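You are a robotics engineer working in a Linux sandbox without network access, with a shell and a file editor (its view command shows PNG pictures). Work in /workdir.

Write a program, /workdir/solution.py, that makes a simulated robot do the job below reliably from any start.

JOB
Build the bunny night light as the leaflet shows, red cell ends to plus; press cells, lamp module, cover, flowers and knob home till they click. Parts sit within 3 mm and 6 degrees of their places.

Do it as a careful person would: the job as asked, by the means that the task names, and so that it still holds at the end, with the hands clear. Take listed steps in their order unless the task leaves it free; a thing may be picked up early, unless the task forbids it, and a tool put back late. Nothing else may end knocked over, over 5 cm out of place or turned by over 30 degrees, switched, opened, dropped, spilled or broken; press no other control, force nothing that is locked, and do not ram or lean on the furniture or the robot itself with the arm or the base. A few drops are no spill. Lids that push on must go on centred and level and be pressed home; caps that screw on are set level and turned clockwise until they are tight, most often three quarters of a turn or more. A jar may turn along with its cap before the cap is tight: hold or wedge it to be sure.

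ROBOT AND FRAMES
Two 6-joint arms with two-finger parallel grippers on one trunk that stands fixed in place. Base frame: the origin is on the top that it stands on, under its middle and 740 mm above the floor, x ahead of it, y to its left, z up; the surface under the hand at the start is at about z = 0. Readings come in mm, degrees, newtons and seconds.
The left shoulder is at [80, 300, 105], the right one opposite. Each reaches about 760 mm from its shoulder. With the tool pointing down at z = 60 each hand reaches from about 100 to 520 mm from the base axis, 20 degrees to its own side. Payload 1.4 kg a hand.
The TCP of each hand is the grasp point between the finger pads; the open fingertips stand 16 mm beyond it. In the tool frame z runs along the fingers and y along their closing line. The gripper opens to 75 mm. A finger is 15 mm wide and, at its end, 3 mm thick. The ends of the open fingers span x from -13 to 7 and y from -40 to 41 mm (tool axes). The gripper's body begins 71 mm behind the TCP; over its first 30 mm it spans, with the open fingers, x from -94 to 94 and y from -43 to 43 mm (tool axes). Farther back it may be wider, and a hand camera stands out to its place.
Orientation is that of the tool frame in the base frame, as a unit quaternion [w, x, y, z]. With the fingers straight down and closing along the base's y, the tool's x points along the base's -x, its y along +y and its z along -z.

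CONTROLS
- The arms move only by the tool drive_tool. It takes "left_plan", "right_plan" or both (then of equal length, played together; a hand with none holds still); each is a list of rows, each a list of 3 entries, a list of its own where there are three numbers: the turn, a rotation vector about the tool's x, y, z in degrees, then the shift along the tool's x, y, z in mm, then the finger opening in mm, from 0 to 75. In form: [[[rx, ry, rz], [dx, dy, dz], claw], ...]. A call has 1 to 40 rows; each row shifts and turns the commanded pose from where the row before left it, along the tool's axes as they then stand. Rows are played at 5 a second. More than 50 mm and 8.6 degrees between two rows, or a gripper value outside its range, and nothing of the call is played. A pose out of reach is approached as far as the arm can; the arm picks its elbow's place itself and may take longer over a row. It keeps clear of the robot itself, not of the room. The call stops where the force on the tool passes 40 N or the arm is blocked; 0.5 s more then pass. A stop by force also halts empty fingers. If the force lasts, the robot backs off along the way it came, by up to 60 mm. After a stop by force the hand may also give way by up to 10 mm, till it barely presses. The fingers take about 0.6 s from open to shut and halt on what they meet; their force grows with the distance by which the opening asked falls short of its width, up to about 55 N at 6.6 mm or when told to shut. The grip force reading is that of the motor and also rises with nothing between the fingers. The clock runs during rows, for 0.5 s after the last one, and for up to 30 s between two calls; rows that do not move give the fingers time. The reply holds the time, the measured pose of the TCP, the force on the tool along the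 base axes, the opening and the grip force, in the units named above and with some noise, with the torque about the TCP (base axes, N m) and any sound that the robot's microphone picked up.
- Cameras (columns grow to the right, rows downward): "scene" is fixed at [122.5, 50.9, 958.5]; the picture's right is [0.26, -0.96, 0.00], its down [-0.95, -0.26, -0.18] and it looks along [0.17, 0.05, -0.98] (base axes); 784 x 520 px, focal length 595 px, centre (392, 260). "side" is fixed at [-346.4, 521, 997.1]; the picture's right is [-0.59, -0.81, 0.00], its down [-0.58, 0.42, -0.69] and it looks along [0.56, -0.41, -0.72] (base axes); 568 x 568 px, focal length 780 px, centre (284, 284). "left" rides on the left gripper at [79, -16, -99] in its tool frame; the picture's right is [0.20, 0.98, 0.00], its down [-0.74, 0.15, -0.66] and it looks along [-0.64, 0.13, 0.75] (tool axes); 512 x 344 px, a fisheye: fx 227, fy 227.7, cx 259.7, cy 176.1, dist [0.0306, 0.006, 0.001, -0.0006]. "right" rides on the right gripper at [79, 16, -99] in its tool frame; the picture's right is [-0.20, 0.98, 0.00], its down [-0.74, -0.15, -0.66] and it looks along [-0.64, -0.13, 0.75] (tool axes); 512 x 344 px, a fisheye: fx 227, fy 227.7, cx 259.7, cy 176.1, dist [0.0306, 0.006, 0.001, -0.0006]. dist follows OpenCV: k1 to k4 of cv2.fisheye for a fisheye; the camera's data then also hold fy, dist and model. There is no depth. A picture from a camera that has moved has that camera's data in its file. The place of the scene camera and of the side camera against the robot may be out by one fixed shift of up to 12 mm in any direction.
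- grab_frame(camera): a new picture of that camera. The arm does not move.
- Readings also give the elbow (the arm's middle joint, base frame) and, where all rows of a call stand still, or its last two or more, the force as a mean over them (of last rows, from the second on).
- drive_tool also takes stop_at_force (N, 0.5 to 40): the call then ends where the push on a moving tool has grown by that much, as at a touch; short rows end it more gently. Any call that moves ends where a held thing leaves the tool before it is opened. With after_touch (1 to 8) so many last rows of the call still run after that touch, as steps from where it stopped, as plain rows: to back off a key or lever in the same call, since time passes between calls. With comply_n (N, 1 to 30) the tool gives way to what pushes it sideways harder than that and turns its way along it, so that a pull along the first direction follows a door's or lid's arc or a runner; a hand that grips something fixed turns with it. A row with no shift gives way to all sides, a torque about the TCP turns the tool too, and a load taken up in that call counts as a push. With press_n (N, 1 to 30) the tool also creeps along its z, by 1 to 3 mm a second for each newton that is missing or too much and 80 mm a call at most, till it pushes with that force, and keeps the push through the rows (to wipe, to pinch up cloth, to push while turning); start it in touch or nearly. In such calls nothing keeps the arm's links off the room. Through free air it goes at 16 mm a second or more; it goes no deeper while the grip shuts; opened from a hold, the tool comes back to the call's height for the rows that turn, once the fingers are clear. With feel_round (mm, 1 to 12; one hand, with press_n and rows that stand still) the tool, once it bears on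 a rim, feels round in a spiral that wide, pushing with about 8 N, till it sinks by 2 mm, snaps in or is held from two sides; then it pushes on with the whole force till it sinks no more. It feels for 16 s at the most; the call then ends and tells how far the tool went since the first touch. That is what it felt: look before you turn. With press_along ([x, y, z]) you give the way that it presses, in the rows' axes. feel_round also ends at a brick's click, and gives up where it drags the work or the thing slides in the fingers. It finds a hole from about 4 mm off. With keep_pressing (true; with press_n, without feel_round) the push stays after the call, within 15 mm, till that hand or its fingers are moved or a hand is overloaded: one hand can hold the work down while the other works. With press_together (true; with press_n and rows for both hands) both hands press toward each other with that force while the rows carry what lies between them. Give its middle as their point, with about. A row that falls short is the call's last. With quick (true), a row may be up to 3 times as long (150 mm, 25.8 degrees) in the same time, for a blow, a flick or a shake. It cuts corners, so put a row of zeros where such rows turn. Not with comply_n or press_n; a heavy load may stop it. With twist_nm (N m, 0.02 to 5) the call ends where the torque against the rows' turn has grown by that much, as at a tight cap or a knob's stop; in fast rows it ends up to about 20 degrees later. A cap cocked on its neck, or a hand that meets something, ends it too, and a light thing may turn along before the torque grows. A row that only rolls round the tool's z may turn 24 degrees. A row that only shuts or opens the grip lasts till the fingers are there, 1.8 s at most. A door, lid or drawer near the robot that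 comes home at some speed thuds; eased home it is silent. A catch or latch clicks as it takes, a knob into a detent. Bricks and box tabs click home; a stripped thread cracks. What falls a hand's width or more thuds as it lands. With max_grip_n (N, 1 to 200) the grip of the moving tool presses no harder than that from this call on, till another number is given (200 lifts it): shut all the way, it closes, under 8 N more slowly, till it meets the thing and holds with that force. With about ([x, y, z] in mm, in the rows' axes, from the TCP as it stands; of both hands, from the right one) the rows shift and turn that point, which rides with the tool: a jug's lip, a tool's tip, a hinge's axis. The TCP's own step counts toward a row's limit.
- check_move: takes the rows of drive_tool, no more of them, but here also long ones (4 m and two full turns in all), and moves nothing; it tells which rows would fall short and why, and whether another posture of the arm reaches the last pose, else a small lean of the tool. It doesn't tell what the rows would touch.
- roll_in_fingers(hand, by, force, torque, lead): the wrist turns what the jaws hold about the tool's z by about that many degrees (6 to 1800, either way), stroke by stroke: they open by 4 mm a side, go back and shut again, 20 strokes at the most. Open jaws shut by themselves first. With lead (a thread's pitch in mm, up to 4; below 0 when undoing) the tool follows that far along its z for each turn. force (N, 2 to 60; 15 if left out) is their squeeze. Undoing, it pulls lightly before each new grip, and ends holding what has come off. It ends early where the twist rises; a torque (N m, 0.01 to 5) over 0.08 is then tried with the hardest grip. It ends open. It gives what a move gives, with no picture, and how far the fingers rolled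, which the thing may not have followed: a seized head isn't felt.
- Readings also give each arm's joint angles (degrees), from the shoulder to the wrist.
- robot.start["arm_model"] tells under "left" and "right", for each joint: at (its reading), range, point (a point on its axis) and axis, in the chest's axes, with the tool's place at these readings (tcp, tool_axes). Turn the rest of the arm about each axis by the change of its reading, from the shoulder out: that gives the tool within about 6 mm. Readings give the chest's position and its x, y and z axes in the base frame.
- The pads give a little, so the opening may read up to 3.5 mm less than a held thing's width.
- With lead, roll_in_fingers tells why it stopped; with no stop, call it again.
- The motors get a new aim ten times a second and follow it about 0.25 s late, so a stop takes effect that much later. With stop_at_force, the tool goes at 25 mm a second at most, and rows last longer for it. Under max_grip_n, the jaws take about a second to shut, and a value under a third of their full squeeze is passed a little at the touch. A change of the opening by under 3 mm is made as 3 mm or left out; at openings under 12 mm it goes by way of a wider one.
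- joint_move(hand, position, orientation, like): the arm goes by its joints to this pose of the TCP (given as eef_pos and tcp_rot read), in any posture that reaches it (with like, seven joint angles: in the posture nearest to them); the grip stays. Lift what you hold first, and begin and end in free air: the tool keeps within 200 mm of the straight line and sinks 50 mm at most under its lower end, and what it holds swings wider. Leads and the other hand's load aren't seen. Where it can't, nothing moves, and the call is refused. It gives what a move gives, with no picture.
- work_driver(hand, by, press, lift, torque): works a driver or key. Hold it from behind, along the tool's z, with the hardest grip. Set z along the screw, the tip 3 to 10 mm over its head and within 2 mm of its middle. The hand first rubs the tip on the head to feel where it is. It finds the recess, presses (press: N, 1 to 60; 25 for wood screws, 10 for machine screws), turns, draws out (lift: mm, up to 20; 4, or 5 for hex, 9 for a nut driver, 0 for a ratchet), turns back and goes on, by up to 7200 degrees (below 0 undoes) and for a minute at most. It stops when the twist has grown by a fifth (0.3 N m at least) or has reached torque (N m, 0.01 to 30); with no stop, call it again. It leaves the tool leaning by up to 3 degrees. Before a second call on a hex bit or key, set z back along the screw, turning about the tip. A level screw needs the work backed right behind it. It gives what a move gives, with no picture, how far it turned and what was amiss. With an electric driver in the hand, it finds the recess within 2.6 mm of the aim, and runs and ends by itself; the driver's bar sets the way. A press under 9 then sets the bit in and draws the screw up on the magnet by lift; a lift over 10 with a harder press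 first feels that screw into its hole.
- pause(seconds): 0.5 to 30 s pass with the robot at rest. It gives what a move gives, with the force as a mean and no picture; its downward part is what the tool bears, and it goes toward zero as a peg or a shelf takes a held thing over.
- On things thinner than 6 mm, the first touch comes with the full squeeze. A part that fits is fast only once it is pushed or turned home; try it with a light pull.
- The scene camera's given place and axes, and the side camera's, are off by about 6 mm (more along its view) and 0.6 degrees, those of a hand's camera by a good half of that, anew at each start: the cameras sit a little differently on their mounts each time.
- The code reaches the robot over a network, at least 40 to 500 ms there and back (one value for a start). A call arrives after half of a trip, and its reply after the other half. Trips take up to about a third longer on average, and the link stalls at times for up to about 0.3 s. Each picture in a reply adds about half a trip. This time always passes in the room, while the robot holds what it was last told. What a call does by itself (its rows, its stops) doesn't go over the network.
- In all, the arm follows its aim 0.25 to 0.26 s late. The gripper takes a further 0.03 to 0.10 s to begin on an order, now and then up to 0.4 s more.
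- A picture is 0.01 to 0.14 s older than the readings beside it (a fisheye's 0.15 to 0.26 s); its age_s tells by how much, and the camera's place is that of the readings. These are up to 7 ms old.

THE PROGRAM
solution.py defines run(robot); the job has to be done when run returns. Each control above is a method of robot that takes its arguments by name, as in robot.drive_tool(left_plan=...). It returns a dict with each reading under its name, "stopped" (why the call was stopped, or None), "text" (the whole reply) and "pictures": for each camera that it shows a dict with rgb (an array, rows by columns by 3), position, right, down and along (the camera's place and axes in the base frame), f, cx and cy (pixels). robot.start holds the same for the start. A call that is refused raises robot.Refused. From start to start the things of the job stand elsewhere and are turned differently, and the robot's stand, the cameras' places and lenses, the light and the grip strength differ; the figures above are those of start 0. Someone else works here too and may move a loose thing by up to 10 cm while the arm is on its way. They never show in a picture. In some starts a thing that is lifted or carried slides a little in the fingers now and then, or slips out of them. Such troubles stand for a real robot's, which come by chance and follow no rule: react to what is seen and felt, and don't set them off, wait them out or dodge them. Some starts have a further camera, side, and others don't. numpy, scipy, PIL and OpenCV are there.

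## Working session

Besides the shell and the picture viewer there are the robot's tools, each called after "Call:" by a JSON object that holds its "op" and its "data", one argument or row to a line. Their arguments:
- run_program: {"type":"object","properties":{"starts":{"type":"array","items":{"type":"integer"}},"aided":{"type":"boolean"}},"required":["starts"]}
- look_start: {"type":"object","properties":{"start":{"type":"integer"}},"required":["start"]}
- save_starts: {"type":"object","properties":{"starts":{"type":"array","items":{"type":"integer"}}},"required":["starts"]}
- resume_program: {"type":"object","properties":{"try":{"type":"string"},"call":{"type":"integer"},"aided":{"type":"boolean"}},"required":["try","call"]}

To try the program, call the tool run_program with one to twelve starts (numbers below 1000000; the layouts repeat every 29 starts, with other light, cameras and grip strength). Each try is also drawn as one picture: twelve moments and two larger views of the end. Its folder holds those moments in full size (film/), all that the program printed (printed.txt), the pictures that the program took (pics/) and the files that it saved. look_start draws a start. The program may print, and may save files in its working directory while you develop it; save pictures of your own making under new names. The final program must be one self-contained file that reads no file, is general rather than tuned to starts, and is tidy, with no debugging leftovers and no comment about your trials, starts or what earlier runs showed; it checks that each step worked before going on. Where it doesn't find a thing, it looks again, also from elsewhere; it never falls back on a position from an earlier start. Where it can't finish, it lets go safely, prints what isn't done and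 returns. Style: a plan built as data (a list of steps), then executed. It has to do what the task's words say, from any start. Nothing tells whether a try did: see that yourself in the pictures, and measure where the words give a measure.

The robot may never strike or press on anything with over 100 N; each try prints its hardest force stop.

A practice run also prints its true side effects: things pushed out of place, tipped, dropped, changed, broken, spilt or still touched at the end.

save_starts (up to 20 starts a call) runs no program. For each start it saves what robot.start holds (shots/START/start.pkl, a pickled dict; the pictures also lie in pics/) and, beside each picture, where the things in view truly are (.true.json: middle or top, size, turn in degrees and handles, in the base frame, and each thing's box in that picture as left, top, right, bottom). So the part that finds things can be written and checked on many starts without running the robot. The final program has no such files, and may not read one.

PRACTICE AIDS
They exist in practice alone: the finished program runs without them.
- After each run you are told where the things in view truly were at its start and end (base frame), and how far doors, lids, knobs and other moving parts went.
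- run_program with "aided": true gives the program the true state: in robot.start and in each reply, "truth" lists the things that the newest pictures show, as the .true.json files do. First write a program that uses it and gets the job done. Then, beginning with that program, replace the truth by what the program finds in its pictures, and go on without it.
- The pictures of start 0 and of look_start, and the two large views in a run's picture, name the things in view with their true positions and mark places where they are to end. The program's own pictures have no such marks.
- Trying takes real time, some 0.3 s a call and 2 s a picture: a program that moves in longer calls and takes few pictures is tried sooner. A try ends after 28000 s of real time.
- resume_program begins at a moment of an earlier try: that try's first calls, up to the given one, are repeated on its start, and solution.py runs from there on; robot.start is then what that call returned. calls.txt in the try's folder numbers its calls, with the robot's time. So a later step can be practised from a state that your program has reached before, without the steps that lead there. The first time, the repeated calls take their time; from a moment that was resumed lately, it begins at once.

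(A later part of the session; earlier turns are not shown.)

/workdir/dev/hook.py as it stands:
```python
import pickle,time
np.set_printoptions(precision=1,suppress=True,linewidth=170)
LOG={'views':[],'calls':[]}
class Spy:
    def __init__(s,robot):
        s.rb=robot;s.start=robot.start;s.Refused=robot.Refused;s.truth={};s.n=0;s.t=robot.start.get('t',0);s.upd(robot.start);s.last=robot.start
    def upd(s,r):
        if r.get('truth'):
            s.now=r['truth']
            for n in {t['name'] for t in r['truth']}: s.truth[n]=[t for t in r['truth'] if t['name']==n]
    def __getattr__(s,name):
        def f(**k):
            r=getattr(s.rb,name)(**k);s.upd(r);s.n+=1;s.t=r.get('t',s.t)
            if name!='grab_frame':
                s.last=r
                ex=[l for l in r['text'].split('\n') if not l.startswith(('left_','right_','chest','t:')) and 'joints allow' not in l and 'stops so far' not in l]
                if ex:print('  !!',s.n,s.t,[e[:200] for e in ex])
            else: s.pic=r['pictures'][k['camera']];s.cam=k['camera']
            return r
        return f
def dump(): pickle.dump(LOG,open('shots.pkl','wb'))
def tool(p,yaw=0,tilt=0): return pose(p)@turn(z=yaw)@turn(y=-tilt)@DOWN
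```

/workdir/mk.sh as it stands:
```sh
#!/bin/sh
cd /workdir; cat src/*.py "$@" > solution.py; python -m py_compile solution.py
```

Call:
{"op": "run_program", "data": {
  "starts": [208,210,211,212,215]
}}

```text
start 208: the program ran to its end; ended at 594 s after 232 calls; force stops 0; side effects: none; picture: runs/034_start208/film.png
truly, at the start (base frame, mm): night light base middle [287.0, 31.0, 29.0], turned -87.0 degrees; yellow diffuser middle [345.0, -217.0, 27.0], turned -91.0 degrees; hollow bunny shade middle [177.0, 149.0, 38.0], turned 169.0 degrees; battery cell middle [271.0, -113.0, 16.0], turned -93.0 degrees; battery cell middle [316.0, -115.0, 16.0], turned -93.0 degrees; lamp module middle [281.0, -209.0, 25.0], turned -93.0 degrees; green lamp cover middle [374.0, 236.0, 32.0], turned -88.0 degrees; wooden dimmer knob middle [366.0, -153.0, 18.0], turned -93.0 degrees; pink flower peg middle [424.0, -116.0, 16.0], turned -93.0 degrees; pink flower peg middle [421.0, -171.0, 16.0], turned -93.0 degrees; pink flower peg middle [418.0, -226.0, 16.0], turned -93.0 degrees; night light cover board middle [324.0, 235.0, 5.0], turned -88.0 degrees; night light fittings board middle [343.0, -172.0, 6.0], turned -93.0 degrees; night light leaflet middle [589.0, 13.0, 133.0], turned -85.0 degrees
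truly, at the end (base frame, mm): night light base middle [287.0, 31.0, 29.0], turned -87.0 degrees; yellow diffuser middle [287.0, 30.0, 64.0], turned 33.0 degrees; hollow bunny shade middle [287.0, 40.0, 98.0], turned -86.0 degrees; battery cell middle [318.0, 32.0, 25.0], turned -87.0 degrees; battery cell middle [256.0, 29.0, 25.0], turned -87.0 degrees; lamp module middle [287.0, 31.0, 39.0], turned -87.0 degrees; green lamp cover middle [287.0, 31.0, 37.0], turned -87.0 degrees; wooden dimmer knob middle [255.0, -19.0, 56.0], turned -127.0 degrees; pink flower peg middle [243.0, 47.0, 53.0], turned -86.0 degrees; pink flower peg middle [245.0, 15.0, 53.0], turned -26.0 degrees; pink flower peg middle [248.0, 81.0, 53.0], turned 33.0 degrees; night light cover board middle [324.0, 235.0, 5.0], turned -88.0 degrees; night light fittings board middle [342.0, -172.0, 6.0], turned -93.0 degrees
The night light is built.

start 210: the program ran to its end; ended at 618 s after 229 calls; force stops 0; side effects: none; picture: runs/034_start210/film.png
truly, at the start (base frame, mm): night light base middle [260.0, 7.0, 29.0], turned 105.0 degrees; yellow diffuser middle [387.0, -229.0, 27.0], turned -81.0 degrees; hollow bunny shade middle [273.0, 186.0, 47.0], turned 101.0 degrees; battery cell middle [296.0, -139.0, 16.0], turned -83.0 degrees; battery cell middle [340.0, -134.0, 16.0], turned -83.0 degrees; lamp module middle [322.0, -232.0, 25.0], turned -83.0 degrees; green lamp cover middle [385.0, 254.0, 32.0], turned -83.0 degrees; wooden dimmer knob middle [396.0, -163.0, 18.0], turned -83.0 degrees; pink flower peg middle [447.0, -116.0, 16.0], turned -83.0 degrees; pink flower peg middle [453.0, -171.0, 16.0], turned -83.0 degrees; pink flower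 peg middle [460.0, -226.0, 16.0], turned -83.0 degrees; night light cover board middle [336.0, 248.0, 5.0], turned -83.0 degrees; night light fittings board middle [377.0, -185.0, 6.0], turned -83.0 degrees; night light leaflet middle [628.0, 36.0, 133.0], turned -90.0 degrees
truly, at the end (base frame, mm): night light base middle [260.0, 6.0, 29.0], turned 104.0 degrees; yellow diffuser middle [260.0, 6.0, 64.0], turned 31.0 degrees; hollow bunny shade middle [263.0, -4.0, 98.0], turned 102.0 degrees; battery cell middle [290.0, 14.0, 25.0], turned 105.0 degrees; battery cell middle [230.0, -1.0, 25.0], turned 105.0 degrees; lamp module middle [260.0, 6.0, 39.0], turned -75.0 degrees; green lamp cover middle [260.0, 6.0, 37.0], turned 104.0 degrees; wooden dimmer knob middle [281.0, 61.0, 56.0], turned 83.0 degrees; pink flower peg middle [306.0, -1.0, 53.0], turned -76.0 degrees; pink flower peg middle [298.0, 31.0, 53.0], turned 105.0 degrees; pink flower peg middle [308.0, -35.0, 53.0], turned 164.0 degrees; night light cover board middle [336.0, 248.0, 5.0], turned -83.0 degrees; night light fittings board middle [376.0, -185.0, 6.0], turned -83.0 degrees
The night light is built.

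start 211: the program ran to its end; ended at 593 s after 212 calls; force stops 0; side effects: none; picture: runs/034_start211/film.png
truly, at the start (base frame, mm): night light base middle [239.0, 96.0, 29.0], turned -97.0 degrees; yellow diffuser middle [296.0, -161.0, 27.0], turned -85.0 degrees; hollow bunny shade middle [235.0, 368.0, 47.0], turned 91.0 degrees; battery cell middle [210.0, -66.0, 16.0], turned -87.0 degrees; battery cell middle [255.0, -63.0, 16.0], turned -87.0 degrees; lamp module middle [231.0, -160.0, 25.0], turned -87.0 degrees; green lamp cover middle [349.0, 354.0, 32.0], turned -80.0 degrees; wooden dimmer knob middle [309.0, -95.0, 18.0], turned -87.0 degrees; pink flower peg middle [362.0, -52.0, 16.0], turned -87.0 degrees; pink flower peg middle [366.0, -106.0, 16.0], turned -87.0 degrees; pink flower peg middle [369.0, -161.0, 16.0], turned -87.0 degrees; night light cover board middle [290.0, 318.0, 5.0], turned -91.0 degrees; night light leaflet middle [582.0, 166.0, 133.0], turned -92.0 degrees; night light fittings board middle [288.0, -116.0, 6.0], turned -87.0 degrees
truly, at the end (base frame, mm): night light base middle [239.0, 96.0, 29.0], turned -97.0 degrees; yellow diffuser middle [239.0, 96.0, 64.0], turned 90.0 degrees; hollow bunny shade middle [240.0, 106.0, 98.0], turned -97.0 degrees; battery cell middle [270.0, 92.0, 25.0], turned -97.0 degrees; battery cell middle [208.0, 99.0, 25.0], turned -97.0 degrees; lamp module middle [239.0, 96.0, 39.0], turned -97.0 degrees; green lamp cover middle [239.0, 96.0, 37.0], turned -97.0 degrees; wooden dimmer knob middle [200.0, 52.0, 56.0], turned -123.0 degrees; pink flower peg middle [209.0, 152.0, 53.0], turned -94.0 degrees; pink flower peg middle [199.0,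 120.0, 53.0], turned -99.0 degrees; pink flower peg middle [195.0, 87.0, 53.0], turned -37.0 degrees; night light cover board middle [290.0, 318.0, 5.0], turned -91.0 degrees; night light fittings board middle [288.0, -116.0, 6.0], turned -87.0 degrees
The night light is built.

start 212: the program ran to its end; ended at 623 s after 239 calls; force stops 0; side effects: none; picture: runs/034_start212/film.png
truly, at the start (base frame, mm): night light base middle [293.0, 50.0, 29.0], turned -81.0 degrees; yellow diffuser middle [360.0, -199.0, 27.0], turned -85.0 degrees; hollow bunny shade middle [258.0, 243.0, 47.0], turned -83.0 degrees; battery cell middle [274.0, -104.0, 16.0], turned -86.0 degrees; battery cell middle [319.0, -101.0, 16.0], turned -86.0 degrees; lamp module middle [295.0, -198.0, 25.0], turned -86.0 degrees; green lamp cover middle [396.0, 243.0, 32.0], turned 97.0 degrees; wooden dimmer knob middle [373.0, -133.0, 18.0], turned -86.0 degrees; pink flower peg middle [427.0, -89.0, 16.0], turned -86.0 degrees; pink flower peg middle [430.0, -144.0, 16.0], turned -86.0 degrees; pink flower peg middle [434.0, -199.0, 16.0], turned -86.0 degrees; night light cover board middle [341.0, 276.0, 5.0], turned -88.0 degrees; night light fittings board middle [353.0, -154.0, 6.0], turned -86.0 degrees; night light leaflet middle [588.0, -4.0, 133.0], turned -87.0 degrees
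truly, at the end (base frame, mm): night light base middle [293.0, 50.0, 29.0], turned -82.0 degrees; yellow diffuser middle [293.0, 49.0, 64.0], turned 69.0 degrees; hollow bunny shade middle [292.0, 59.0, 98.0], turned -81.0 degrees; battery cell middle [324.0, 54.0, 25.0], turned -81.0 degrees; battery cell middle [262.0, 45.0, 25.0], turned -81.0 degrees; lamp module middle [293.0, 50.0, 39.0], turned -82.0 degrees; green lamp cover middle [293.0, 50.0, 37.0], turned -81.0 degrees; wooden dimmer knob middle [266.0, -3.0, 56.0], turned -107.0 degrees; pink flower peg middle [248.0, 62.0, 53.0], turned -83.0 degrees; pink flower peg middle [253.0, 29.0, 53.0], turned -83.0 degrees; pink flower peg middle [250.0, 96.0, 53.0], turned -23.0 degrees; night light cover board middle [341.0, 276.0, 5.0], turned -88.0 degrees; night light fittings board middle [353.0, -154.0, 6.0], turned -87.0 degrees
The night light is built.

start 215: the program ran to its end; ended at 576 s after 235 calls; force stops 0; side effects: none; picture: runs/034_start215/film.png
truly, at the start (base frame, mm): night light base middle [299.0, 8.0, 29.0], turned -91.0 degrees; yellow diffuser middle [340.0, -257.0, 27.0], turned -89.0 degrees; hollow bunny shade middle [415.0, 314.0, 47.0], turned -66.0 degrees; battery cell middle [262.0, -156.0, 16.0], turned -91.0 degrees; battery cell middle [306.0, -157.0, 16.0], turned -91.0 degrees; lamp module middle [275.0, -251.0, 25.0], turned -91.0 degrees; green lamp cover middle [401.0, 167.0, 32.0], turned 1.0 degrees; wooden dimmer knob middle [358.0, -193.0, 18.0], turned -91.0 degrees; pink flower peg middle [415.0, -154.0, 16.0], turned -91.0 degrees; pink flower peg middle [414.0, -209.0, 16.0], turned -91.0 degrees; pink flower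 peg middle [413.0, -263.0, 16.0], turned -91.0 degrees; night light cover board middle [355.0, 221.0, 5.0], turned -87.0 degrees; night light fittings board middle [336.0, -212.0, 6.0], turned -91.0 degrees; night light leaflet middle [619.0, 4.0, 133.0], turned -89.0 degrees
truly, at the end (base frame, mm): night light base middle [299.0, 9.0, 29.0], turned -91.0 degrees; yellow diffuser middle [300.0, 8.0, 64.0], turned -120.0 degrees; hollow bunny shade middle [299.0, 19.0, 98.0], turned -91.0 degrees; battery cell middle [268.0, 9.0, 25.0], turned -91.0 degrees; battery cell middle [330.0, 8.0, 25.0], turned -91.0 degrees; lamp module middle [299.0, 9.0, 39.0], turned -91.0 degrees; green lamp cover middle [299.0, 9.0, 37.0], turned -91.0 degrees; wooden dimmer knob middle [265.0, -39.0, 56.0], turned -152.0 degrees; pink flower peg middle [264.0, 61.0, 53.0], turned -151.0 degrees; pink flower peg middle [256.0, -4.0, 53.0], turned -31.0 degrees; pink flower peg middle [257.0, 29.0, 53.0], turned -30.0 degrees; night light fittings board middle [336.0, -212.0, 6.0], turned -91.0 degrees; night light cover board middle [355.0, 221.0, 5.0], turned -87.0 degrees
The night light is built.
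```

```bash
cd /workdir && cmp solution.py dev/pure_v1.py && echo same && wc -l solution.py && ls runs | tail -8
```

```text
same
1973 solution.py
033_start175
033_start176
033_start177
034_start208
034_start210
034_start211
034_start212
034_start215
```

Call:
{"op": "run_program", "data": {
  "starts": [220,225,226,229,207,214]
}}

```text
start 220: the program ran to its end; ended at 567 s after 203 calls; force stops 0; side effects: none; picture: runs/035_start220/film.png
truly, at the start (base frame, mm): night light base middle [255.0, 57.0, 29.0], turned -166.0 degrees; yellow diffuser middle [390.0, -201.0, 27.0], turned -88.0 degrees; hollow bunny shade middle [307.0, 206.0, 47.0], turned 112.0 degrees; battery cell middle [310.0, -101.0, 16.0], turned -90.0 degrees; battery cell middle [355.0, -101.0, 16.0], turned -90.0 degrees; lamp module middle [325.0, -196.0, 25.0], turned -90.0 degrees; green lamp cover middle [403.0, 272.0, 32.0], turned -82.0 degrees; wooden dimmer knob middle [407.0, -136.0, 18.0], turned -90.0 degrees; pink flower peg middle [462.0, -96.0, 16.0], turned -90.0 degrees; pink flower peg middle [463.0, -151.0, 16.0], turned -90.0 degrees; pink flower peg middle [463.0, -206.0, 16.0], turned -90.0 degrees; night light cover board middle [354.0, 265.0, 5.0], turned -82.0 degrees; night light fittings board middle [385.0, -156.0, 6.0], turned -90.0 degrees; night light leaflet middle [644.0, 53.0, 133.0], turned -81.0 degrees
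truly, at the end (base frame, mm): night light base middle [255.0, 57.0, 29.0], turned -166.0 degrees; yellow diffuser middle [256.0, 56.0, 64.0], turned -137.0 degrees; hollow bunny shade middle [265.0, 59.0, 98.0], turned -168.0 degrees; battery cell middle [263.0, 26.0, 25.0], turned -167.0 degrees; battery cell middle [248.0, 87.0, 25.0], turned -166.0 degrees; lamp module middle [255.0, 57.0, 39.0], turned 14.0 degrees; green lamp cover middle [255.0, 57.0, 37.0], turned -166.0 degrees; wooden dimmer knob middle [201.0, 78.0, 56.0], turned 67.0 degrees; pink flower peg middle [232.0, 95.0, 53.0], turned -45.0 degrees; pink flower peg middle [264.0, 103.0, 53.0], turned -47.0 degrees; pink flower peg middle [297.0, 104.0, 53.0], turned -49.0 degrees; night light cover board middle [354.0, 265.0, 5.0], turned -82.0 degrees; night light fittings board middle [384.0, -156.0, 6.0], turned -90.0 degrees
The night light is built.

start 225: the program ran to its end; ended at 584 s after 238 calls; force stops 0; side effects: none; picture: runs/035_start225/film.png
truly, at the start (base frame, mm): night light base middle [268.0, 52.0, 29.0], turned -69.0 degrees; yellow diffuser middle [335.0, -230.0, 27.0], turned -91.0 degrees; hollow bunny shade middle [317.0, 367.0, 43.0], turned -90.0 degrees; battery cell middle [261.0, -126.0, 16.0], turned -93.0 degrees; battery cell middle [306.0, -128.0, 16.0], turned -93.0 degrees; lamp module middle [271.0, -222.0, 25.0], turned -93.0 degrees; green lamp cover middle [414.0, 247.0, 32.0], turned -93.0 degrees; wooden dimmer knob middle [356.0, -166.0, 18.0], turned -93.0 degrees; pink flower peg middle [414.0, -129.0, 16.0], turned -93.0 degrees; pink flower peg middle [411.0, -184.0, 16.0], turned -93.0 degrees; pink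 flower peg middle [408.0, -238.0, 16.0], turned -93.0 degrees; night light cover board middle [364.0, 249.0, 5.0], turned -93.0 degrees; night light fittings board middle [333.0, -185.0, 6.0], turned -93.0 degrees; night light leaflet middle [614.0, -43.0, 133.0], turned -91.0 degrees
truly, at the end (base frame, mm): night light base middle [268.0, 52.0, 29.0], turned -68.0 degrees; yellow diffuser middle [267.0, 52.0, 64.0], turned -127.0 degrees; hollow bunny shade middle [263.0, 61.0, 98.0], turned -68.0 degrees; battery cell middle [296.0, 64.0, 25.0], turned -69.0 degrees; battery cell middle [239.0, 41.0, 25.0], turned -69.0 degrees; lamp module middle [267.0, 53.0, 39.0], turned -68.0 degrees; green lamp cover middle [268.0, 52.0, 37.0], turned -68.0 degrees; wooden dimmer knob middle [254.0, -5.0, 56.0], turned -115.0 degrees; pink flower peg middle [221.0, 54.0, 53.0], turned -9.0 degrees; pink flower peg middle [233.0, 23.0, 53.0], turned -8.0 degrees; pink flower peg middle [215.0, 87.0, 53.0], turned -127.0 degrees; night light cover board middle [364.0, 249.0, 5.0], turned -93.0 degrees; night light fittings board middle [333.0, -186.0, 6.0], turned -93.0 degrees
knob: the knob slipped out of the fingers
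The night light is built.

start 226: the program ran to its end; ended at 523 s after 217 calls; force stops 0; side effects: none; picture: runs/035_start226/film.png
truly, at the start (base frame, mm): night light base middle [326.0, 9.0, 29.0], turned -97.0 degrees; yellow diffuser middle [342.0, -247.0, 27.0], turned -98.0 degrees; hollow bunny shade middle [303.0, 182.0, 47.0], turned 39.0 degrees; battery cell middle [280.0, -135.0, 16.0], turned -100.0 degrees; battery cell middle [325.0, -142.0, 16.0], turned -100.0 degrees; lamp module middle [279.0, -231.0, 25.0], turned -100.0 degrees; green lamp cover middle [442.0, 187.0, 32.0], turned -97.0 degrees; wooden dimmer knob middle [370.0, -186.0, 18.0], turned -100.0 degrees; pink flower peg middle [432.0, -156.0, 16.0], turned -100.0 degrees; pink flower peg middle [422.0, -210.0, 16.0], turned -100.0 degrees; pink flower peg middle [413.0, -265.0, 16.0], turned -100.0 degrees; night light cover board middle [392.0, 194.0, 5.0], turned -97.0 degrees; night light fittings board middle [345.0, -202.0, 6.0], turned -100.0 degrees; night light leaflet middle [613.0, -21.0, 133.0], turned -95.0 degrees
truly, at the end (base frame, mm): night light base middle [327.0, 9.0, 29.0], turned -97.0 degrees; yellow diffuser middle [327.0, 9.0, 64.0], turned -128.0 degrees; hollow bunny shade middle [328.0, 19.0, 98.0], turned -98.0 degrees; battery cell middle [296.0, 13.0, 25.0], turned -97.0 degrees; battery cell middle [357.0, 6.0, 25.0], turned -97.0 degrees; lamp module middle [327.0, 10.0, 39.0], turned -97.0 degrees; green lamp cover middle [327.0, 9.0, 37.0], turned -97.0 degrees; wooden dimmer knob middle [287.0, -34.0, 56.0], turned -141.0 degrees; pink flower peg middle [286.0, 34.0, 53.0], turned -97.0 degrees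; pink flower peg middle [282.0, 1.0, 53.0], turned -37.0 degrees; pink flower peg middle [297.0, 65.0, 53.0], turned -37.0 degrees; night light fittings board middle [345.0, -202.0, 6.0], turned -100.0 degrees; night light cover board middle [392.0, 194.0, 5.0], turned -97.0 degrees
The night light is built.

start 229: the program ran to its end; ended at 578 s after 227 calls; force stops 0; side effects: none; picture: runs/035_start229/film.png
truly, at the start (base frame, mm): night light base middle [242.0, 35.0, 29.0], turned -92.0 degrees; yellow diffuser middle [275.0, -225.0, 27.0], turned -90.0 degrees; hollow bunny shade middle [194.0, 213.0, 47.0], turned 74.0 degrees; battery cell middle [199.0, -122.0, 16.0], turned -92.0 degrees; battery cell middle [244.0, -124.0, 16.0], turned -92.0 degrees; lamp module middle [211.0, -218.0, 25.0], turned -92.0 degrees; green lamp cover middle [358.0, 323.0, 32.0], turned 136.0 degrees; wooden dimmer knob middle [295.0, -161.0, 18.0], turned -92.0 degrees; pink flower peg middle [352.0, -123.0, 16.0], turned -92.0 degrees; pink flower peg middle [350.0, -178.0, 16.0], turned -92.0 degrees; pink flower peg middle [348.0, -233.0, 16.0], turned -92.0 degrees; night light cover board middle [315.0, 237.0, 5.0], turned -99.0 degrees; night light fittings board middle [272.0, -180.0, 6.0], turned -92.0 degrees; night light leaflet middle [581.0, 89.0, 133.0], turned -90.0 degrees
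truly, at the end (base frame, mm): night light base middle [242.0, 35.0, 29.0], turned -92.0 degrees; yellow diffuser middle [243.0, 35.0, 64.0], turned -128.0 degrees; hollow bunny shade middle [244.0, 45.0, 98.0], turned -93.0 degrees; battery cell middle [273.0, 34.0, 25.0], turned -92.0 degrees; battery cell middle [211.0, 36.0, 25.0], turned -92.0 degrees; lamp module middle [242.0, 35.0, 39.0], turned -92.0 degrees; green lamp cover middle [242.0, 35.0, 37.0], turned -92.0 degrees; wooden dimmer knob middle [207.0, -11.0, 56.0], turned -123.0 degrees; pink flower peg middle [200.0, 56.0, 53.0], turned -30.0 degrees; pink flower peg middle [199.0, 23.0, 53.0], turned -32.0 degrees; pink flower peg middle [208.0, 88.0, 53.0], turned -151.0 degrees; night light cover board middle [315.0, 237.0, 5.0], turned -99.0 degrees; night light fittings board middle [272.0, -180.0, 6.0], turned -93.0 degrees
cover: the cover slipped out of the fingers
The night light is built.

start 207: the program ran to its end; ended at 626 s after 212 calls; force stops 0; side effects: none; picture: runs/035_start207/film.png
truly, at the start (base frame, mm): night light base middle [333.0, 78.0, 29.0], turned -94.0 degrees; yellow diffuser middle [367.0, -181.0, 27.0], turned -91.0 degrees; hollow bunny shade middle [287.0, 230.0, 47.0], turned -41.0 degrees; battery cell middle [292.0, -77.0, 16.0], turned -93.0 degrees; battery cell middle [336.0, -79.0, 16.0], turned -93.0 degrees; lamp module middle [302.0, -173.0, 25.0], turned -93.0 degrees; green lamp cover middle [482.0, 384.0, 30.0], turned -1.0 degrees; wooden dimmer knob middle [387.0, -117.0, 18.0], turned -93.0 degrees; pink flower peg middle [445.0, -79.0, 16.0], turned -93.0 degrees; pink flower peg middle [442.0, -134.0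, 16.0], turned -93.0 degrees; pink flower peg middle [439.0, -189.0, 16.0], turned -93.0 degrees; night light cover board middle [398.0, 306.0, 5.0], turned -89.0 degrees; night light fittings board middle [364.0, -136.0, 6.0], turned -93.0 degrees; night light leaflet middle [648.0, -5.0, 133.0], turned -86.0 degrees
truly, at the end (base frame, mm): night light base middle [333.0, 78.0, 29.0], turned -95.0 degrees; yellow diffuser middle [333.0, 78.0, 64.0], turned 87.0 degrees; hollow bunny shade middle [332.0, 88.0, 98.0], turned -92.0 degrees; battery cell middle [364.0, 75.0, 25.0], turned -95.0 degrees; battery cell middle [302.0, 81.0, 25.0], turned -95.0 degrees; lamp module middle [333.0, 78.0, 39.0], turned 85.0 degrees; green lamp cover middle [333.0, 78.0, 37.0], turned -95.0 degrees; wooden dimmer knob middle [295.0, 33.0, 56.0], turned -126.0 degrees; pink flower peg middle [301.0, 133.0, 53.0], turned -93.0 degrees; pink flower peg middle [291.0, 101.0, 53.0], turned -95.0 degrees; pink flower peg middle [289.0, 68.0, 53.0], turned -95.0 degrees; night light cover board middle [398.0, 306.0, 5.0], turned -89.0 degrees; night light fittings board middle [363.0, -136.0, 6.0], turned -93.0 degrees
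The night light is built.

start 214: the program ran to its end; ended at 657 s after 249 calls; force stops 0; side effects: none; picture: runs/035_start214/film.png
truly, at the start (base frame, mm): night light base middle [245.0, 104.0, 29.0], turned -92.0 degrees; yellow diffuser middle [287.0, -162.0, 27.0], turned -92.0 degrees; hollow bunny shade middle [157.0, 248.0, 44.0], turned 174.0 degrees; battery cell middle [213.0, -57.0, 16.0], turned -94.0 degrees; battery cell middle [258.0, -59.0, 16.0], turned -94.0 degrees; lamp module middle [222.0, -152.0, 25.0], turned -94.0 degrees; green lamp cover middle [380.0, 413.0, 30.0], turned -1.0 degrees; wooden dimmer knob middle [308.0, -98.0, 18.0], turned -94.0 degrees; pink flower peg middle [366.0, -61.0, 16.0], turned -94.0 degrees; pink flower peg middle [363.0, -116.0, 16.0], turned -94.0 degrees; pink flower peg middle [359.0, -171.0, 16.0], turned -94.0 degrees; night light cover board middle [313.0, 319.0, 5.0], turned -98.0 degrees; night light fittings board middle [285.0, -116.0, 6.0], turned -94.0 degrees; night light leaflet middle [567.0, 113.0, 133.0], turned -94.0 degrees
truly, at the end (base frame, mm): night light base middle [245.0, 104.0, 29.0], turned -92.0 degrees; yellow diffuser middle [244.0, 104.0, 64.0], turned 58.0 degrees; hollow bunny shade middle [245.0, 114.0, 98.0], turned -91.0 degrees; battery cell middle [214.0, 105.0, 25.0], turned -92.0 degrees; battery cell middle [276.0, 103.0, 25.0], turned -92.0 degrees; lamp module middle [245.0, 104.0, 39.0], turned 88.0 degrees; green lamp cover middle [245.0, 104.0, 37.0], turned -91.0 degrees; wooden dimmer knob middle [209.0, 57.0, 56.0], turned -135.0 degrees; pink flower peg middle [210.0, 157.0, 53.0], turned -90.0 degrees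; pink flower peg middle [202.0, 124.0, 53.0], turned -91.0 degrees; pink flower peg middle [201.0, 91.0, 53.0], turned 28.0 degrees; night light cover board middle [313.0, 319.0, 5.0], turned -98.0 degrees; night light fittings board middle [284.0, -117.0, 6.0], turned -94.0 degrees
cover: the cover slipped out of the fingers
The night light is built.
```

View /workdir/runs/035_start229/film.png

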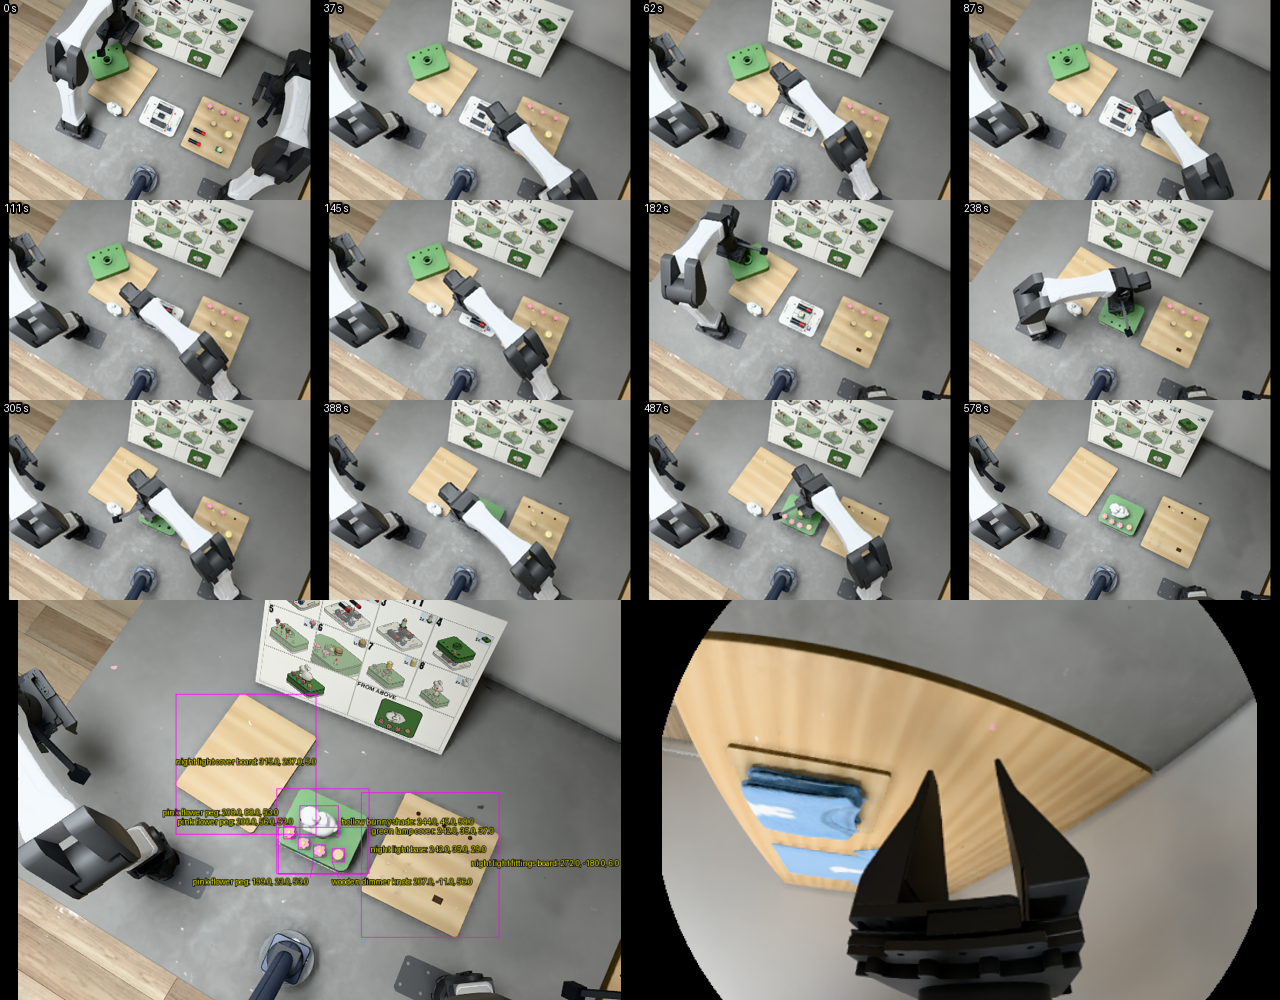

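View /workdir/runs/035_start214/film.png

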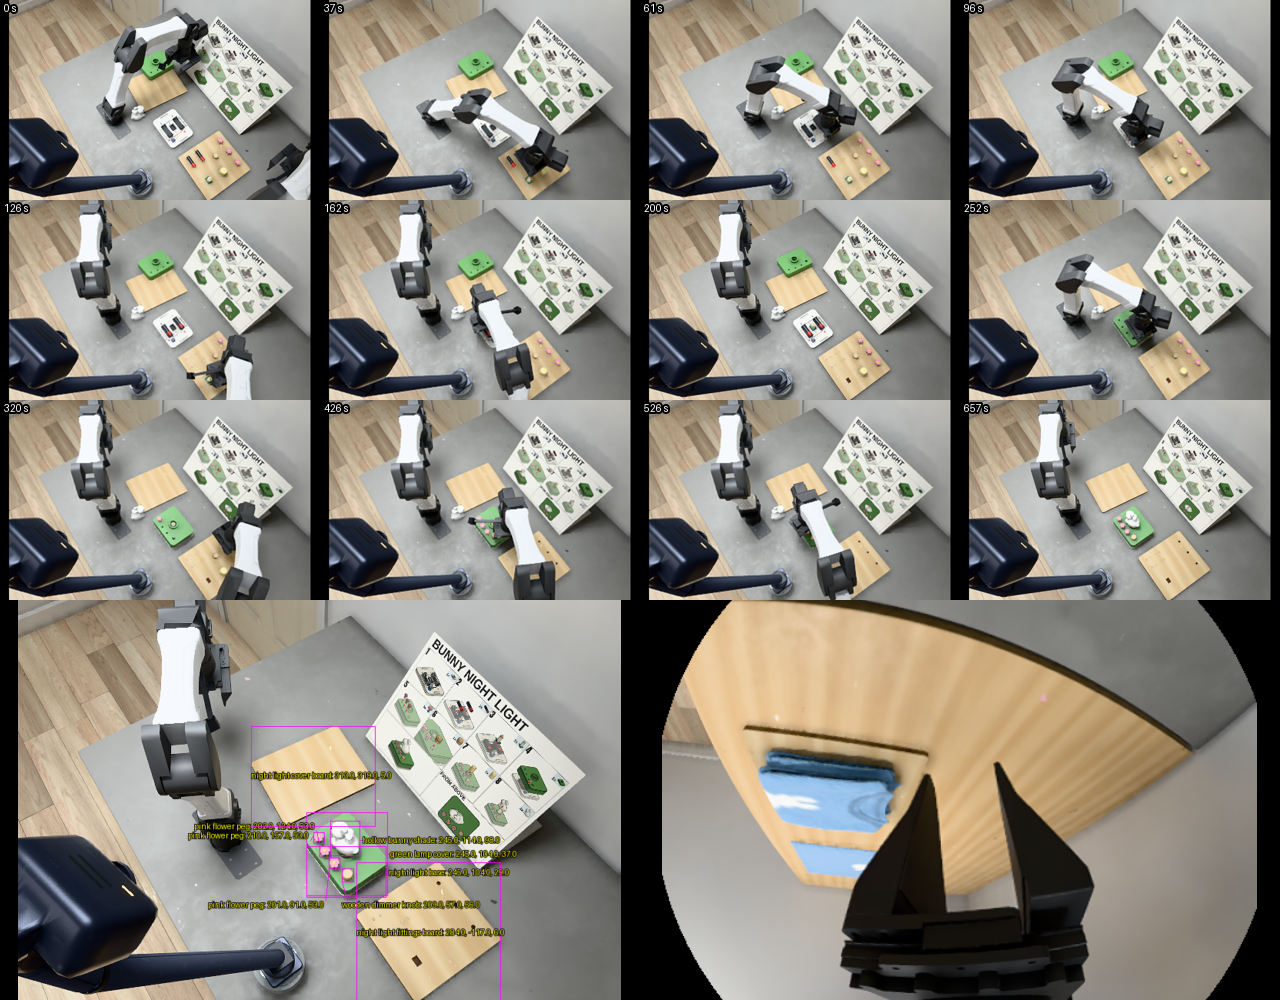

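```bash
cd /workdir && ls runs/035_start229 && for s in 225 229 214; do echo == $s; grep -n -i -E "left the|leaves|slip|thud|stopp" runs/035_start$s/calls.txt | cut -c1-260 | head -12; done; head -5 runs/035_start229/calls.txt | cut -c1-250
```

```text
calls.txt
film
film.png
pics
printed.txt
solution.py
== 225
== 229
== 214
1 4.1 s drive_tool
2 7.6 s drive_tool
3 7.8 s grab_frame
4 31.8 s drive_tool
5 33.5 s drive_tool
```

```bash
cd /workdir && ./mk.sh dev/hook.py dev/hook2.py && wc -l solution.py && cat src/h_skills.py
```

```text
2066 solution.py


# ----------------------------------------------------------------------------
# Skills.
# ----------------------------------------------------------------------------

# All that is on the table, the easiest to find first.
KIT = (TRAY, MAT, LEAFLET, BASE, COVER, CELL, CELL, LAMP, FLOWER, FLOWER, FLOWER, DIFFUSER, KNOB, BUNNY)
OUTWARD = {"left": 1, "right": -1}
LOOKOUTS = ((230, 60), (350, 60), (350, 230), (220, 200), (330, 380), (200, 400))
PRESSES = (14, 22, 30)  # N
TOUCH = 2.5  # N
SEATED = 2.0  # a part that is seen farther than this from its place is fitted anew


class Search:
    """Where to try next for a seat: at its likeliest place, given those at which the load has come down in vain."""
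    PLACES = np.mgrid[-4:4.1:0.2, -4:4.1:0.2].reshape(2, -1).T

    def __init__(self, play):
        self.play, self.odds, self.bias = play, self.near((0, 0), max(1.3, 2 * play)), np.zeros(2)
        self.rounds = 4  # those that are left before the load has to be taken anew

    def near(self, place, reach):
        return np.exp(-0.5 * ((self.PLACES - place) ** 2).sum(1) / reach ** 2)

    @property
    def aim(self):
        return self.PLACES[self.odds.argmax()] - self.bias

    def missed(self, place):
        self.bias = np.clip(self.bias + 0.35 * (place - self.aim - self.bias), -2.5, 2.5)
        self.odds = self.odds * (1 - 0.75 * self.near(place, self.play))


class Builder(Bench):
    def __init__(self, robot):
        super().__init__(robot)
        self.loose, self.random = [Thing(kind) for kind in KIT], np.random.default_rng(0)
        self.base, self.busy = self.loose[KIT.index(BASE)], self.arms["right"]
        self.search = None  # for the seat of the present load
        self.setbacks = (Setback, robot.Refused, np.linalg.LinAlgError, QhullError)

    def route(self, arm, goal):
        """Postures that lead to the goal over everything on the way."""
        way = np.linspace(arm.q, goal, int(np.abs(goal - arm.q).max() / 7) + 2)
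        poses = arm.pose_at(way)
        points = apply(poses, arm.outer())
        room = Relief(self.standing).above(points, 40).min(-1)
        if self.missing():
            room = np.minimum(room, points[..., 2].min(-1) - 85)
        height = (poses[:, 2, 3] + 15 - room).max()
        lifts = height - poses[:, 2, 3]
        return [arm.posture(shift(z=lift) @ T, q) if lift > 1 else q for q, T, lift in zip(way, poses, lifts)] + [goal]

    def travel(self, arm, T):
        arm.settle(T, 3, 3, self.route(arm, arm.posture(T)))

    def raised(self, arm, T):
        """T, or as far above it as the hand and its load have to be to touch nothing."""
        room = Relief(self.standing).above(apply(T, arm.outer()), 25).min()
        return shift(z=max(15 - room, 0)) @ T

    def beside(self, arm, T, distance):
        """A free pose to the side of T, from which the hand's camera sees what is under T."""
        sides = [pose(s * unit(T[:3, 1] * (1, 1, 0))) @ T for s in (-distance, distance)]
        return self.raised(arm, min(sides, key=lambda T: abs(norm(T[:2, 3] - arm.chain.points[0, :2]) - 280)))

    def park(self, arm):
        """Swing an arm out of the way; with a load it stays over the table."""
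        s = OUTWARD[arm.side]
        goal = arm.posture(shift(180, 500 * s, 190) @ turn(z=60 * s) @ turn(y=-20) @ DOWN)
        if arm.load:
            goal = self.route(arm, np.r_[goal[0] / 5, arm.q[1:]])[-2]
        if np.abs(goal - arm.q).max() > 8:
            arm.play(self.route(arm, goal) + [goal])

    def employ(self, arm):
        for other in self.arms.values():
            if other is not arm:
                self.park(other)
        self.busy = arm

    def views(self):
        """Pictures of the table from ever more places."""
        for arm in self.arms.values():
            self.park(arm)
        for camera in self.cameras:
            yield self.overview(camera)
        for arm in [self.busy] if self.busy.load else self.arms.values():
            self.employ(arm)
            for x, y in LOOKOUTS:
                T = shift(x, y * OUTWARD[arm.side], 150) @ turn(y=-10) @ DOWN
                self.travel(arm, self.raised(arm, T))
                yield self.look(arm)

    def lose(self, thing):
        """The thing no longer stands where it stood."""
        self.standing.remove(thing)
        thing.astray = bool(thing.kind.pinches)

    def missing(self):
        return [thing for thing in self.loose if thing not in self.standing and thing is not self.busy.load]

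    def survey(self, wanted):
        """Find what isn't known to stand anywhere, and look further till the wanted kinds are there."""
        for view in self.views():
            doubted = [thing for thing in self.standing if not (thing.sighted or thing.hidden)]
            for thing in self.missing():
                if thing.astray:
                    self.find(thing, view)
            for thing in doubted:
                if not any(cover.covers(thing.T[:3, 3], 40) for cover in self.all(COVER) if thing is self.base):
                    self.lose(thing)
            for thing in self.missing():
                if doubted or not thing.astray:
                    self.find(thing, view)
            if all(self.all(kind) for kind in wanted):
                return
        raise Setback("the %s is nowhere to be seen" % next(kind.name for kind in wanted if not self.all(kind)))

    def watch(self, arm, thing):
        """Look, and make sure that the thing is still about where it was."""
        before, here, view = thing.T, arm.T, self.look(arm)
        if thing.hidden:
            return
        self.reconsider(thing, view)
        unseen = not thing.sighted
        if unseen:  # it may only be lost in the hand's shadow
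            self.travel(arm, self.beside(arm, shift(z=25) @ here, 90))
            view = self.look(arm)
            self.reconsider(thing, view)
        if not thing.sighted:
            self.lose(thing)
            self.find(thing, view)
        if thing not in self.standing or thing.off(before) > 20:
            raise Setback("the %s is not where it was" % thing.name)
        if unseen:
            self.travel(arm, here)

    def approach(self, arm, thing, T):
        """Go to T, and look at the thing from there."""
        self.travel(arm, T)
        self.watch(arm, thing)

    def inspect(self, thing):
        """Look at a thing from somewhere above it."""
        x, y = np.clip(thing.T[:2, 3] + self.random.uniform(-40, 40, 2), (210, -420), (380, 420))
        arm = self.arms["left" if y > 0 else "right"]
        self.employ(arm)
        self.approach(arm, thing, self.raised(arm, shift(x, y, 130) @ turn(y=-10) @ DOWN))

    def withdraw(self, arm, height):
        """Go up by this much or as far as the arm can, square to the fingers' closing line."""
        with contextlib.suppress(Stopped):
            arm.play(arm.line(pose(height * upward(arm.T)) @ arm.T, 8))

    def pick(self, part, way):
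        """Pick the part up; tells whether that was done, rather than left for a new plan after a closer look."""
        arm, planned = way.arm, part.T

        def at(up):
            return pose(up * upward(part.T @ way.hold)) @ part.T @ way.hold

        self.employ(arm)
        arm.opening, over = way.opening, part.top - at(0)[2, 3] + 26
        self.approach(arm, part, at(over))
        for up in (over, over, over, 0, 0):
            if norm(gap(planned, part.T)[3:]) > 25 or (part.astray and not Planner(self, part).allows(way)):
                self.withdraw(arm, 10 + max(at(over)[2, 3] - arm.T[2, 3], 0))
                return False
            if not up:
                arm.settle(at(0), 0, free=False)
                self.look(arm)
                if norm(gap(at(0), arm.T)[:2]) < 2:
                    break
            elif norm(gap(at(up), arm.T)[:3] * (1, 1, 0.5)) > 3:
                arm.settle(at(up), 2)
                self.watch(arm, part)
        arm.fingers(0, max_grip_n=part.kind.squeeze)
        self.lose(part)
        if abs(arm.width - way.pinch.width) > 3 + way.pinch.width / 15:
            raise Setback("the fingers did not close on the %s" % part.name)
        arm.load, arm.grip, self.search = part, inv(arm.T) @ part.T, Search(part.kind.play)
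        arm.grip[1, 3] -= apply(arm.grip @ way.hold, PADS)[1]
        self.withdraw(arm, 16)
        return True

    def let_go(self, arm, part, T):
        """Open the fingers and take them up and away from the part, which should stay at T."""
        arm.load = None
        self.stand(part, righted(part, T), FLAT)
        arm.fingers(min(75.0, max(arm.width + 9, 1.25 * arm.width)))
        if tilt_of(T) > 5:
            arm.play(arm.line(arm.T @ shift(z=-35), 8))
        self.withdraw(arm, part.top - arm.T[2, 3] + 26)

    def rest_on(self, arm, T):
        """Bear lightly on what holds the tool at T; gives how far above T the tool stays."""
        arm.play(list(arm.pushing(T, -TOUCH * UP) + arm.SHAKE), 10)
        return arm.T[2, 3] - T[2, 3]

    def press(self, arm, T, height):
        """Press ever harder toward T, from this far above it, till the load clicks home."""
        clicks, force = arm.clicks, TOUCH
        for limit in PRESSES:
            forces = np.linspace(force, limit, 9 if force == TOUCH else 4)[1:]
            way, force = [arm.pushing(shift(z=height * max(0, 1 - f / PRESSES[0])) @ T, -f * UP) for f in forces], limit
            try:
                arm.play(arm.trembling(way) + way[-1:] * 2, 10)
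            except Stopped:
                break
            if arm.clicks > clicks:
                break

    def sink(self, arm, T, height):
        """Let the load down lightly toward T, from this far above it, till it is in or stops; gives where it got to."""
        aim = height
        while True:
            before, height = height, aim + self.rest_on(arm, shift(z=aim) @ T)
            if height < arm.load.kind.sunk or height > before - 1.5:
                return height
            aim = max(height - 2, 0)

    def edge_in(self, arm, T):
        """Dip the low edge of the tilted load into its seat, slide it up to the far wall, and right it there.

        Gives the pose, near T, that the seat has led the tool over."""
        kind = arm.load.kind
        top = shift(z=kind.entry) @ T
        foot = (top @ arm.grip)[:3, 3]

        def leaning(way, tilt, ahead, up):
            return pose(foot + ahead * way + up * UP, rot(np.cross(UP, way) * tilt)) @ pose(-foot) @ top

        ways = [rot((0, 0, angle))[0] for angle in range(0, 360, 45)]
        tilted = np.array([leaning(way, kind.dip, 0, 0) for way in ways])
        way = ways[Relief(self.standing).strain(arm, tilted, 5, 4 * self.random.random(len(ways))).argmin()]
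        # tilt, mm ahead, mm up, N ahead, N down
        stages = np.array([(kind.dip, -2.5, 5, 0, 0), (kind.dip, -2.5, 0, 0, 1),
                           (kind.dip, 2, -2, 1.5, 2), (0, 2, -5, 1.5, 2)])
        arm.settle(leaning(way, *stages[0, :3]), 0.8, 2)
        for first, last, rows in zip(stages, stages[1:], (6, 10, 12)):
            arm.play(arm.trembling([arm.pushing(leaning(way, *stage[:3]), stage[3] * way - stage[4] * UP)
                                    for stage in np.linspace(first, last, rows)]), 10)
        return pose(gap(T, arm.T)[:3] * (1, 1, 0) - 1.7 * way) @ T

    def feel_in(self, arm, T):
        """Try the load at some places about T; tells whether it went in."""
        kind, search = arm.load.kind, self.search
        height, caught = kind.entry, False  # caught: it has stopped part of the way in, and is rocked to all sides
        for count in itertools.count(1):
            place = shift(*rot((0, 0, 137.5 * count))[0] * count ** 0.5 if caught else search.aim) @ T
            if kind.dip and not caught:
                place = self.edge_in(arm, place)
                height = gap(T, arm.T)[2]
            else:
                above = shift(z=height + (2 if caught else 3)) @ place
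                arm.settle(above, 0.6, 2, arm.trembling(arm.line(above, 3)), free=not caught)
            height = self.sink(arm, place, height)
            if not caught and height > kind.entry - 3:
                search.missed(gap(T, arm.T)[:2])
            caught = height < kind.entry - 3
            if height < kind.sunk or (count >= 8 and height < kind.entry - 7):
                return True
            if count >= (15 if caught else 5):
                return False
            height = height if caught else max(height, kind.entry)

    def insert(self, arm, seat):
        """Bring the load home in its seat on the base."""
        kind = arm.load.kind

        def at(up):
            return shift(z=up) @ self.base.T @ seat @ inv(arm.grip)

        if kind is COVER:  # from above its place, it hides the base
            self.approach(arm, self.base, self.beside(arm, at(kind.clear + 8), 100))
        self.approach(arm, self.base, at(kind.clear + 8))
        while True:
            for _ in range(3):
                if norm(gap(at(kind.clear), arm.T)[:3] * (1, 1, 0.5)) > 1:
                    arm.settle(at(kind.clear), 0.7)
                    self.watch(arm, self.base)
            clicks, self.search.rounds = arm.clicks, self.search.rounds - 1
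            if self.feel_in(arm, at(0)):
                x, y, height = gap(at(0), arm.T)[:3]
                home = shift(x / 2, y / 2) @ at(0)
                if kind.clicks and arm.clicks == clicks:
                    self.press(arm, home, height)
                height = self.rest_on(arm, home)
                if kind.loose and abs(height) < 3:
                    arm.settle(at(height + 2), 0.5)
                    arm.settle(at(height - 2.5), 0, free=False)
                if arm.clicks > clicks if kind.clicks else height > -3:
                    return
            arm.play(arm.trembling([arm.q] + arm.line(at(kind.clear + 4), 4)), 10)
            if self.search.rounds <= 0:
                raise Setback("the %s would not go home" % kind.name)

    def set_down(self, arm, spot):
        """Stand the load on a free spot."""
        def at(up):
            return shift(z=up) @ spot @ inv(arm.grip)

        if spot is None:
            raise Setback("there is no room to set the %s down" % arm.load.name)
        self.travel(arm, at(20))
        self.look(arm)
        arm.settle(at(4), 2)
        self.rest_on(arm, at(0))
        self.let_go(arm, arm.load, spot)

    def fetch(self, step, whim):
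        """Have a part for this step in a hand that can seat it; gives the turn with which it will go in."""
        for _ in range(8):
            arm = self.busy
            wanted = [BASE] if arm.load else [BASE, step.kind]
            if any(thing.kind in wanted for thing in self.missing()):
                self.survey(wanted)
            goal = self.base.T @ step.seat
            if arm.load:
                planner = Planner(self, arm.load, whim)
                way = planner.onward(arm, goal)
                spot = planner.lay_by(arm) if self.search.rounds <= 0 or way.effort == np.inf else None
                if spot is None and way.effort < np.inf:
                    return way.spin
                self.set_down(arm, spot)
                continue
            parts = [part for part in self.all(step.kind) if part.astray] or self.all(step.kind)
            way, part = min(((Planner(self, part, whim).best(part.T, goal), part) for part in parts),
                            key=lambda choice: choice[0].effort)
            direct = way.effort + 60 * (fallen(part.T) and not part.kind.pegged)
            effort, spot, first_leg = Planner(self, part, whim).detour(goal) if direct > 55 else (np.inf, None, None)
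            if effort + 15 < direct:
                if self.pick(part, first_leg):
                    self.search.rounds = 0
                    self.set_down(first_leg.arm, spot @ first_leg.spin)
            elif direct < np.inf:
                if self.pick(part, way):
                    return way.spin
            else:
                self.inspect(part)
                break
        raise Setback("neither arm can bring the %s to its place" % step.kind.name)

    def check_seated(self, arm, part, seat):
        """Make sure by looking that a part which has been let go sits in its place."""
        self.look(arm)
        if not part.sighted or part.off(self.base.T @ seat) > SEATED:
            self.watch(arm, part)
        if part.off(self.base.T @ seat) > SEATED:
            raise Setback("the %s does not sit in its place" % part.name)

    def fit_part(self, step, whim):
        """One attempt at a step; once its part is home, that part belongs to the base."""
        seat = step.seat @ self.fetch(step, whim)
        arm, part, clicks = self.busy, self.busy.load, self.busy.clicks
        try:
            self.insert(arm, seat)
        except Setback:
            if not step.kind.clicks or arm.clicks == clicks:
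                raise
        self.let_go(arm, part, self.base.T @ seat)
        if not step.kind.clicks:
            self.check_seated(arm, part, seat)
        self.standing.remove(part)
        self.loose.remove(part)
        self.base.add(part.solids, seat)
        self.base.parts.append((part, seat))
        self.base.deck += DECK * (step.kind is COVER)

    def recover(self):
        """Get the working hand into free air."""
        arm = self.busy
        if arm.load:
            self.search.rounds -= 1
        else:
            arm.fingers(min(75.0, max(arm.width + 9, arm.opening)))
        self.withdraw(arm, 25)

    def perform(self, step):
        """Carry out one step of the plan; tells whether it was done."""
        for attempt in range(ATTEMPTS):
            try:
                if attempt:
                    self.recover()
                self.fit_part(step, 4.0 * min(attempt, 3))
                return True
            except self.setbacks as setback:
                print("%s: %s" % (step.name, setback))
        return False

    def finish(self):
        """Put down what is still held, and take the hands out of the way."""
        arm = self.busy
        for _ in range(4):
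            try:
                if arm.load:
                    self.recover()
                    self.set_down(arm, Planner(self, arm.load, 10).lay_by(arm))
                for other in self.arms.values():
                    self.park(other)
                return
            except self.setbacks as setback:
                print("clearing up: %s" % setback)
```

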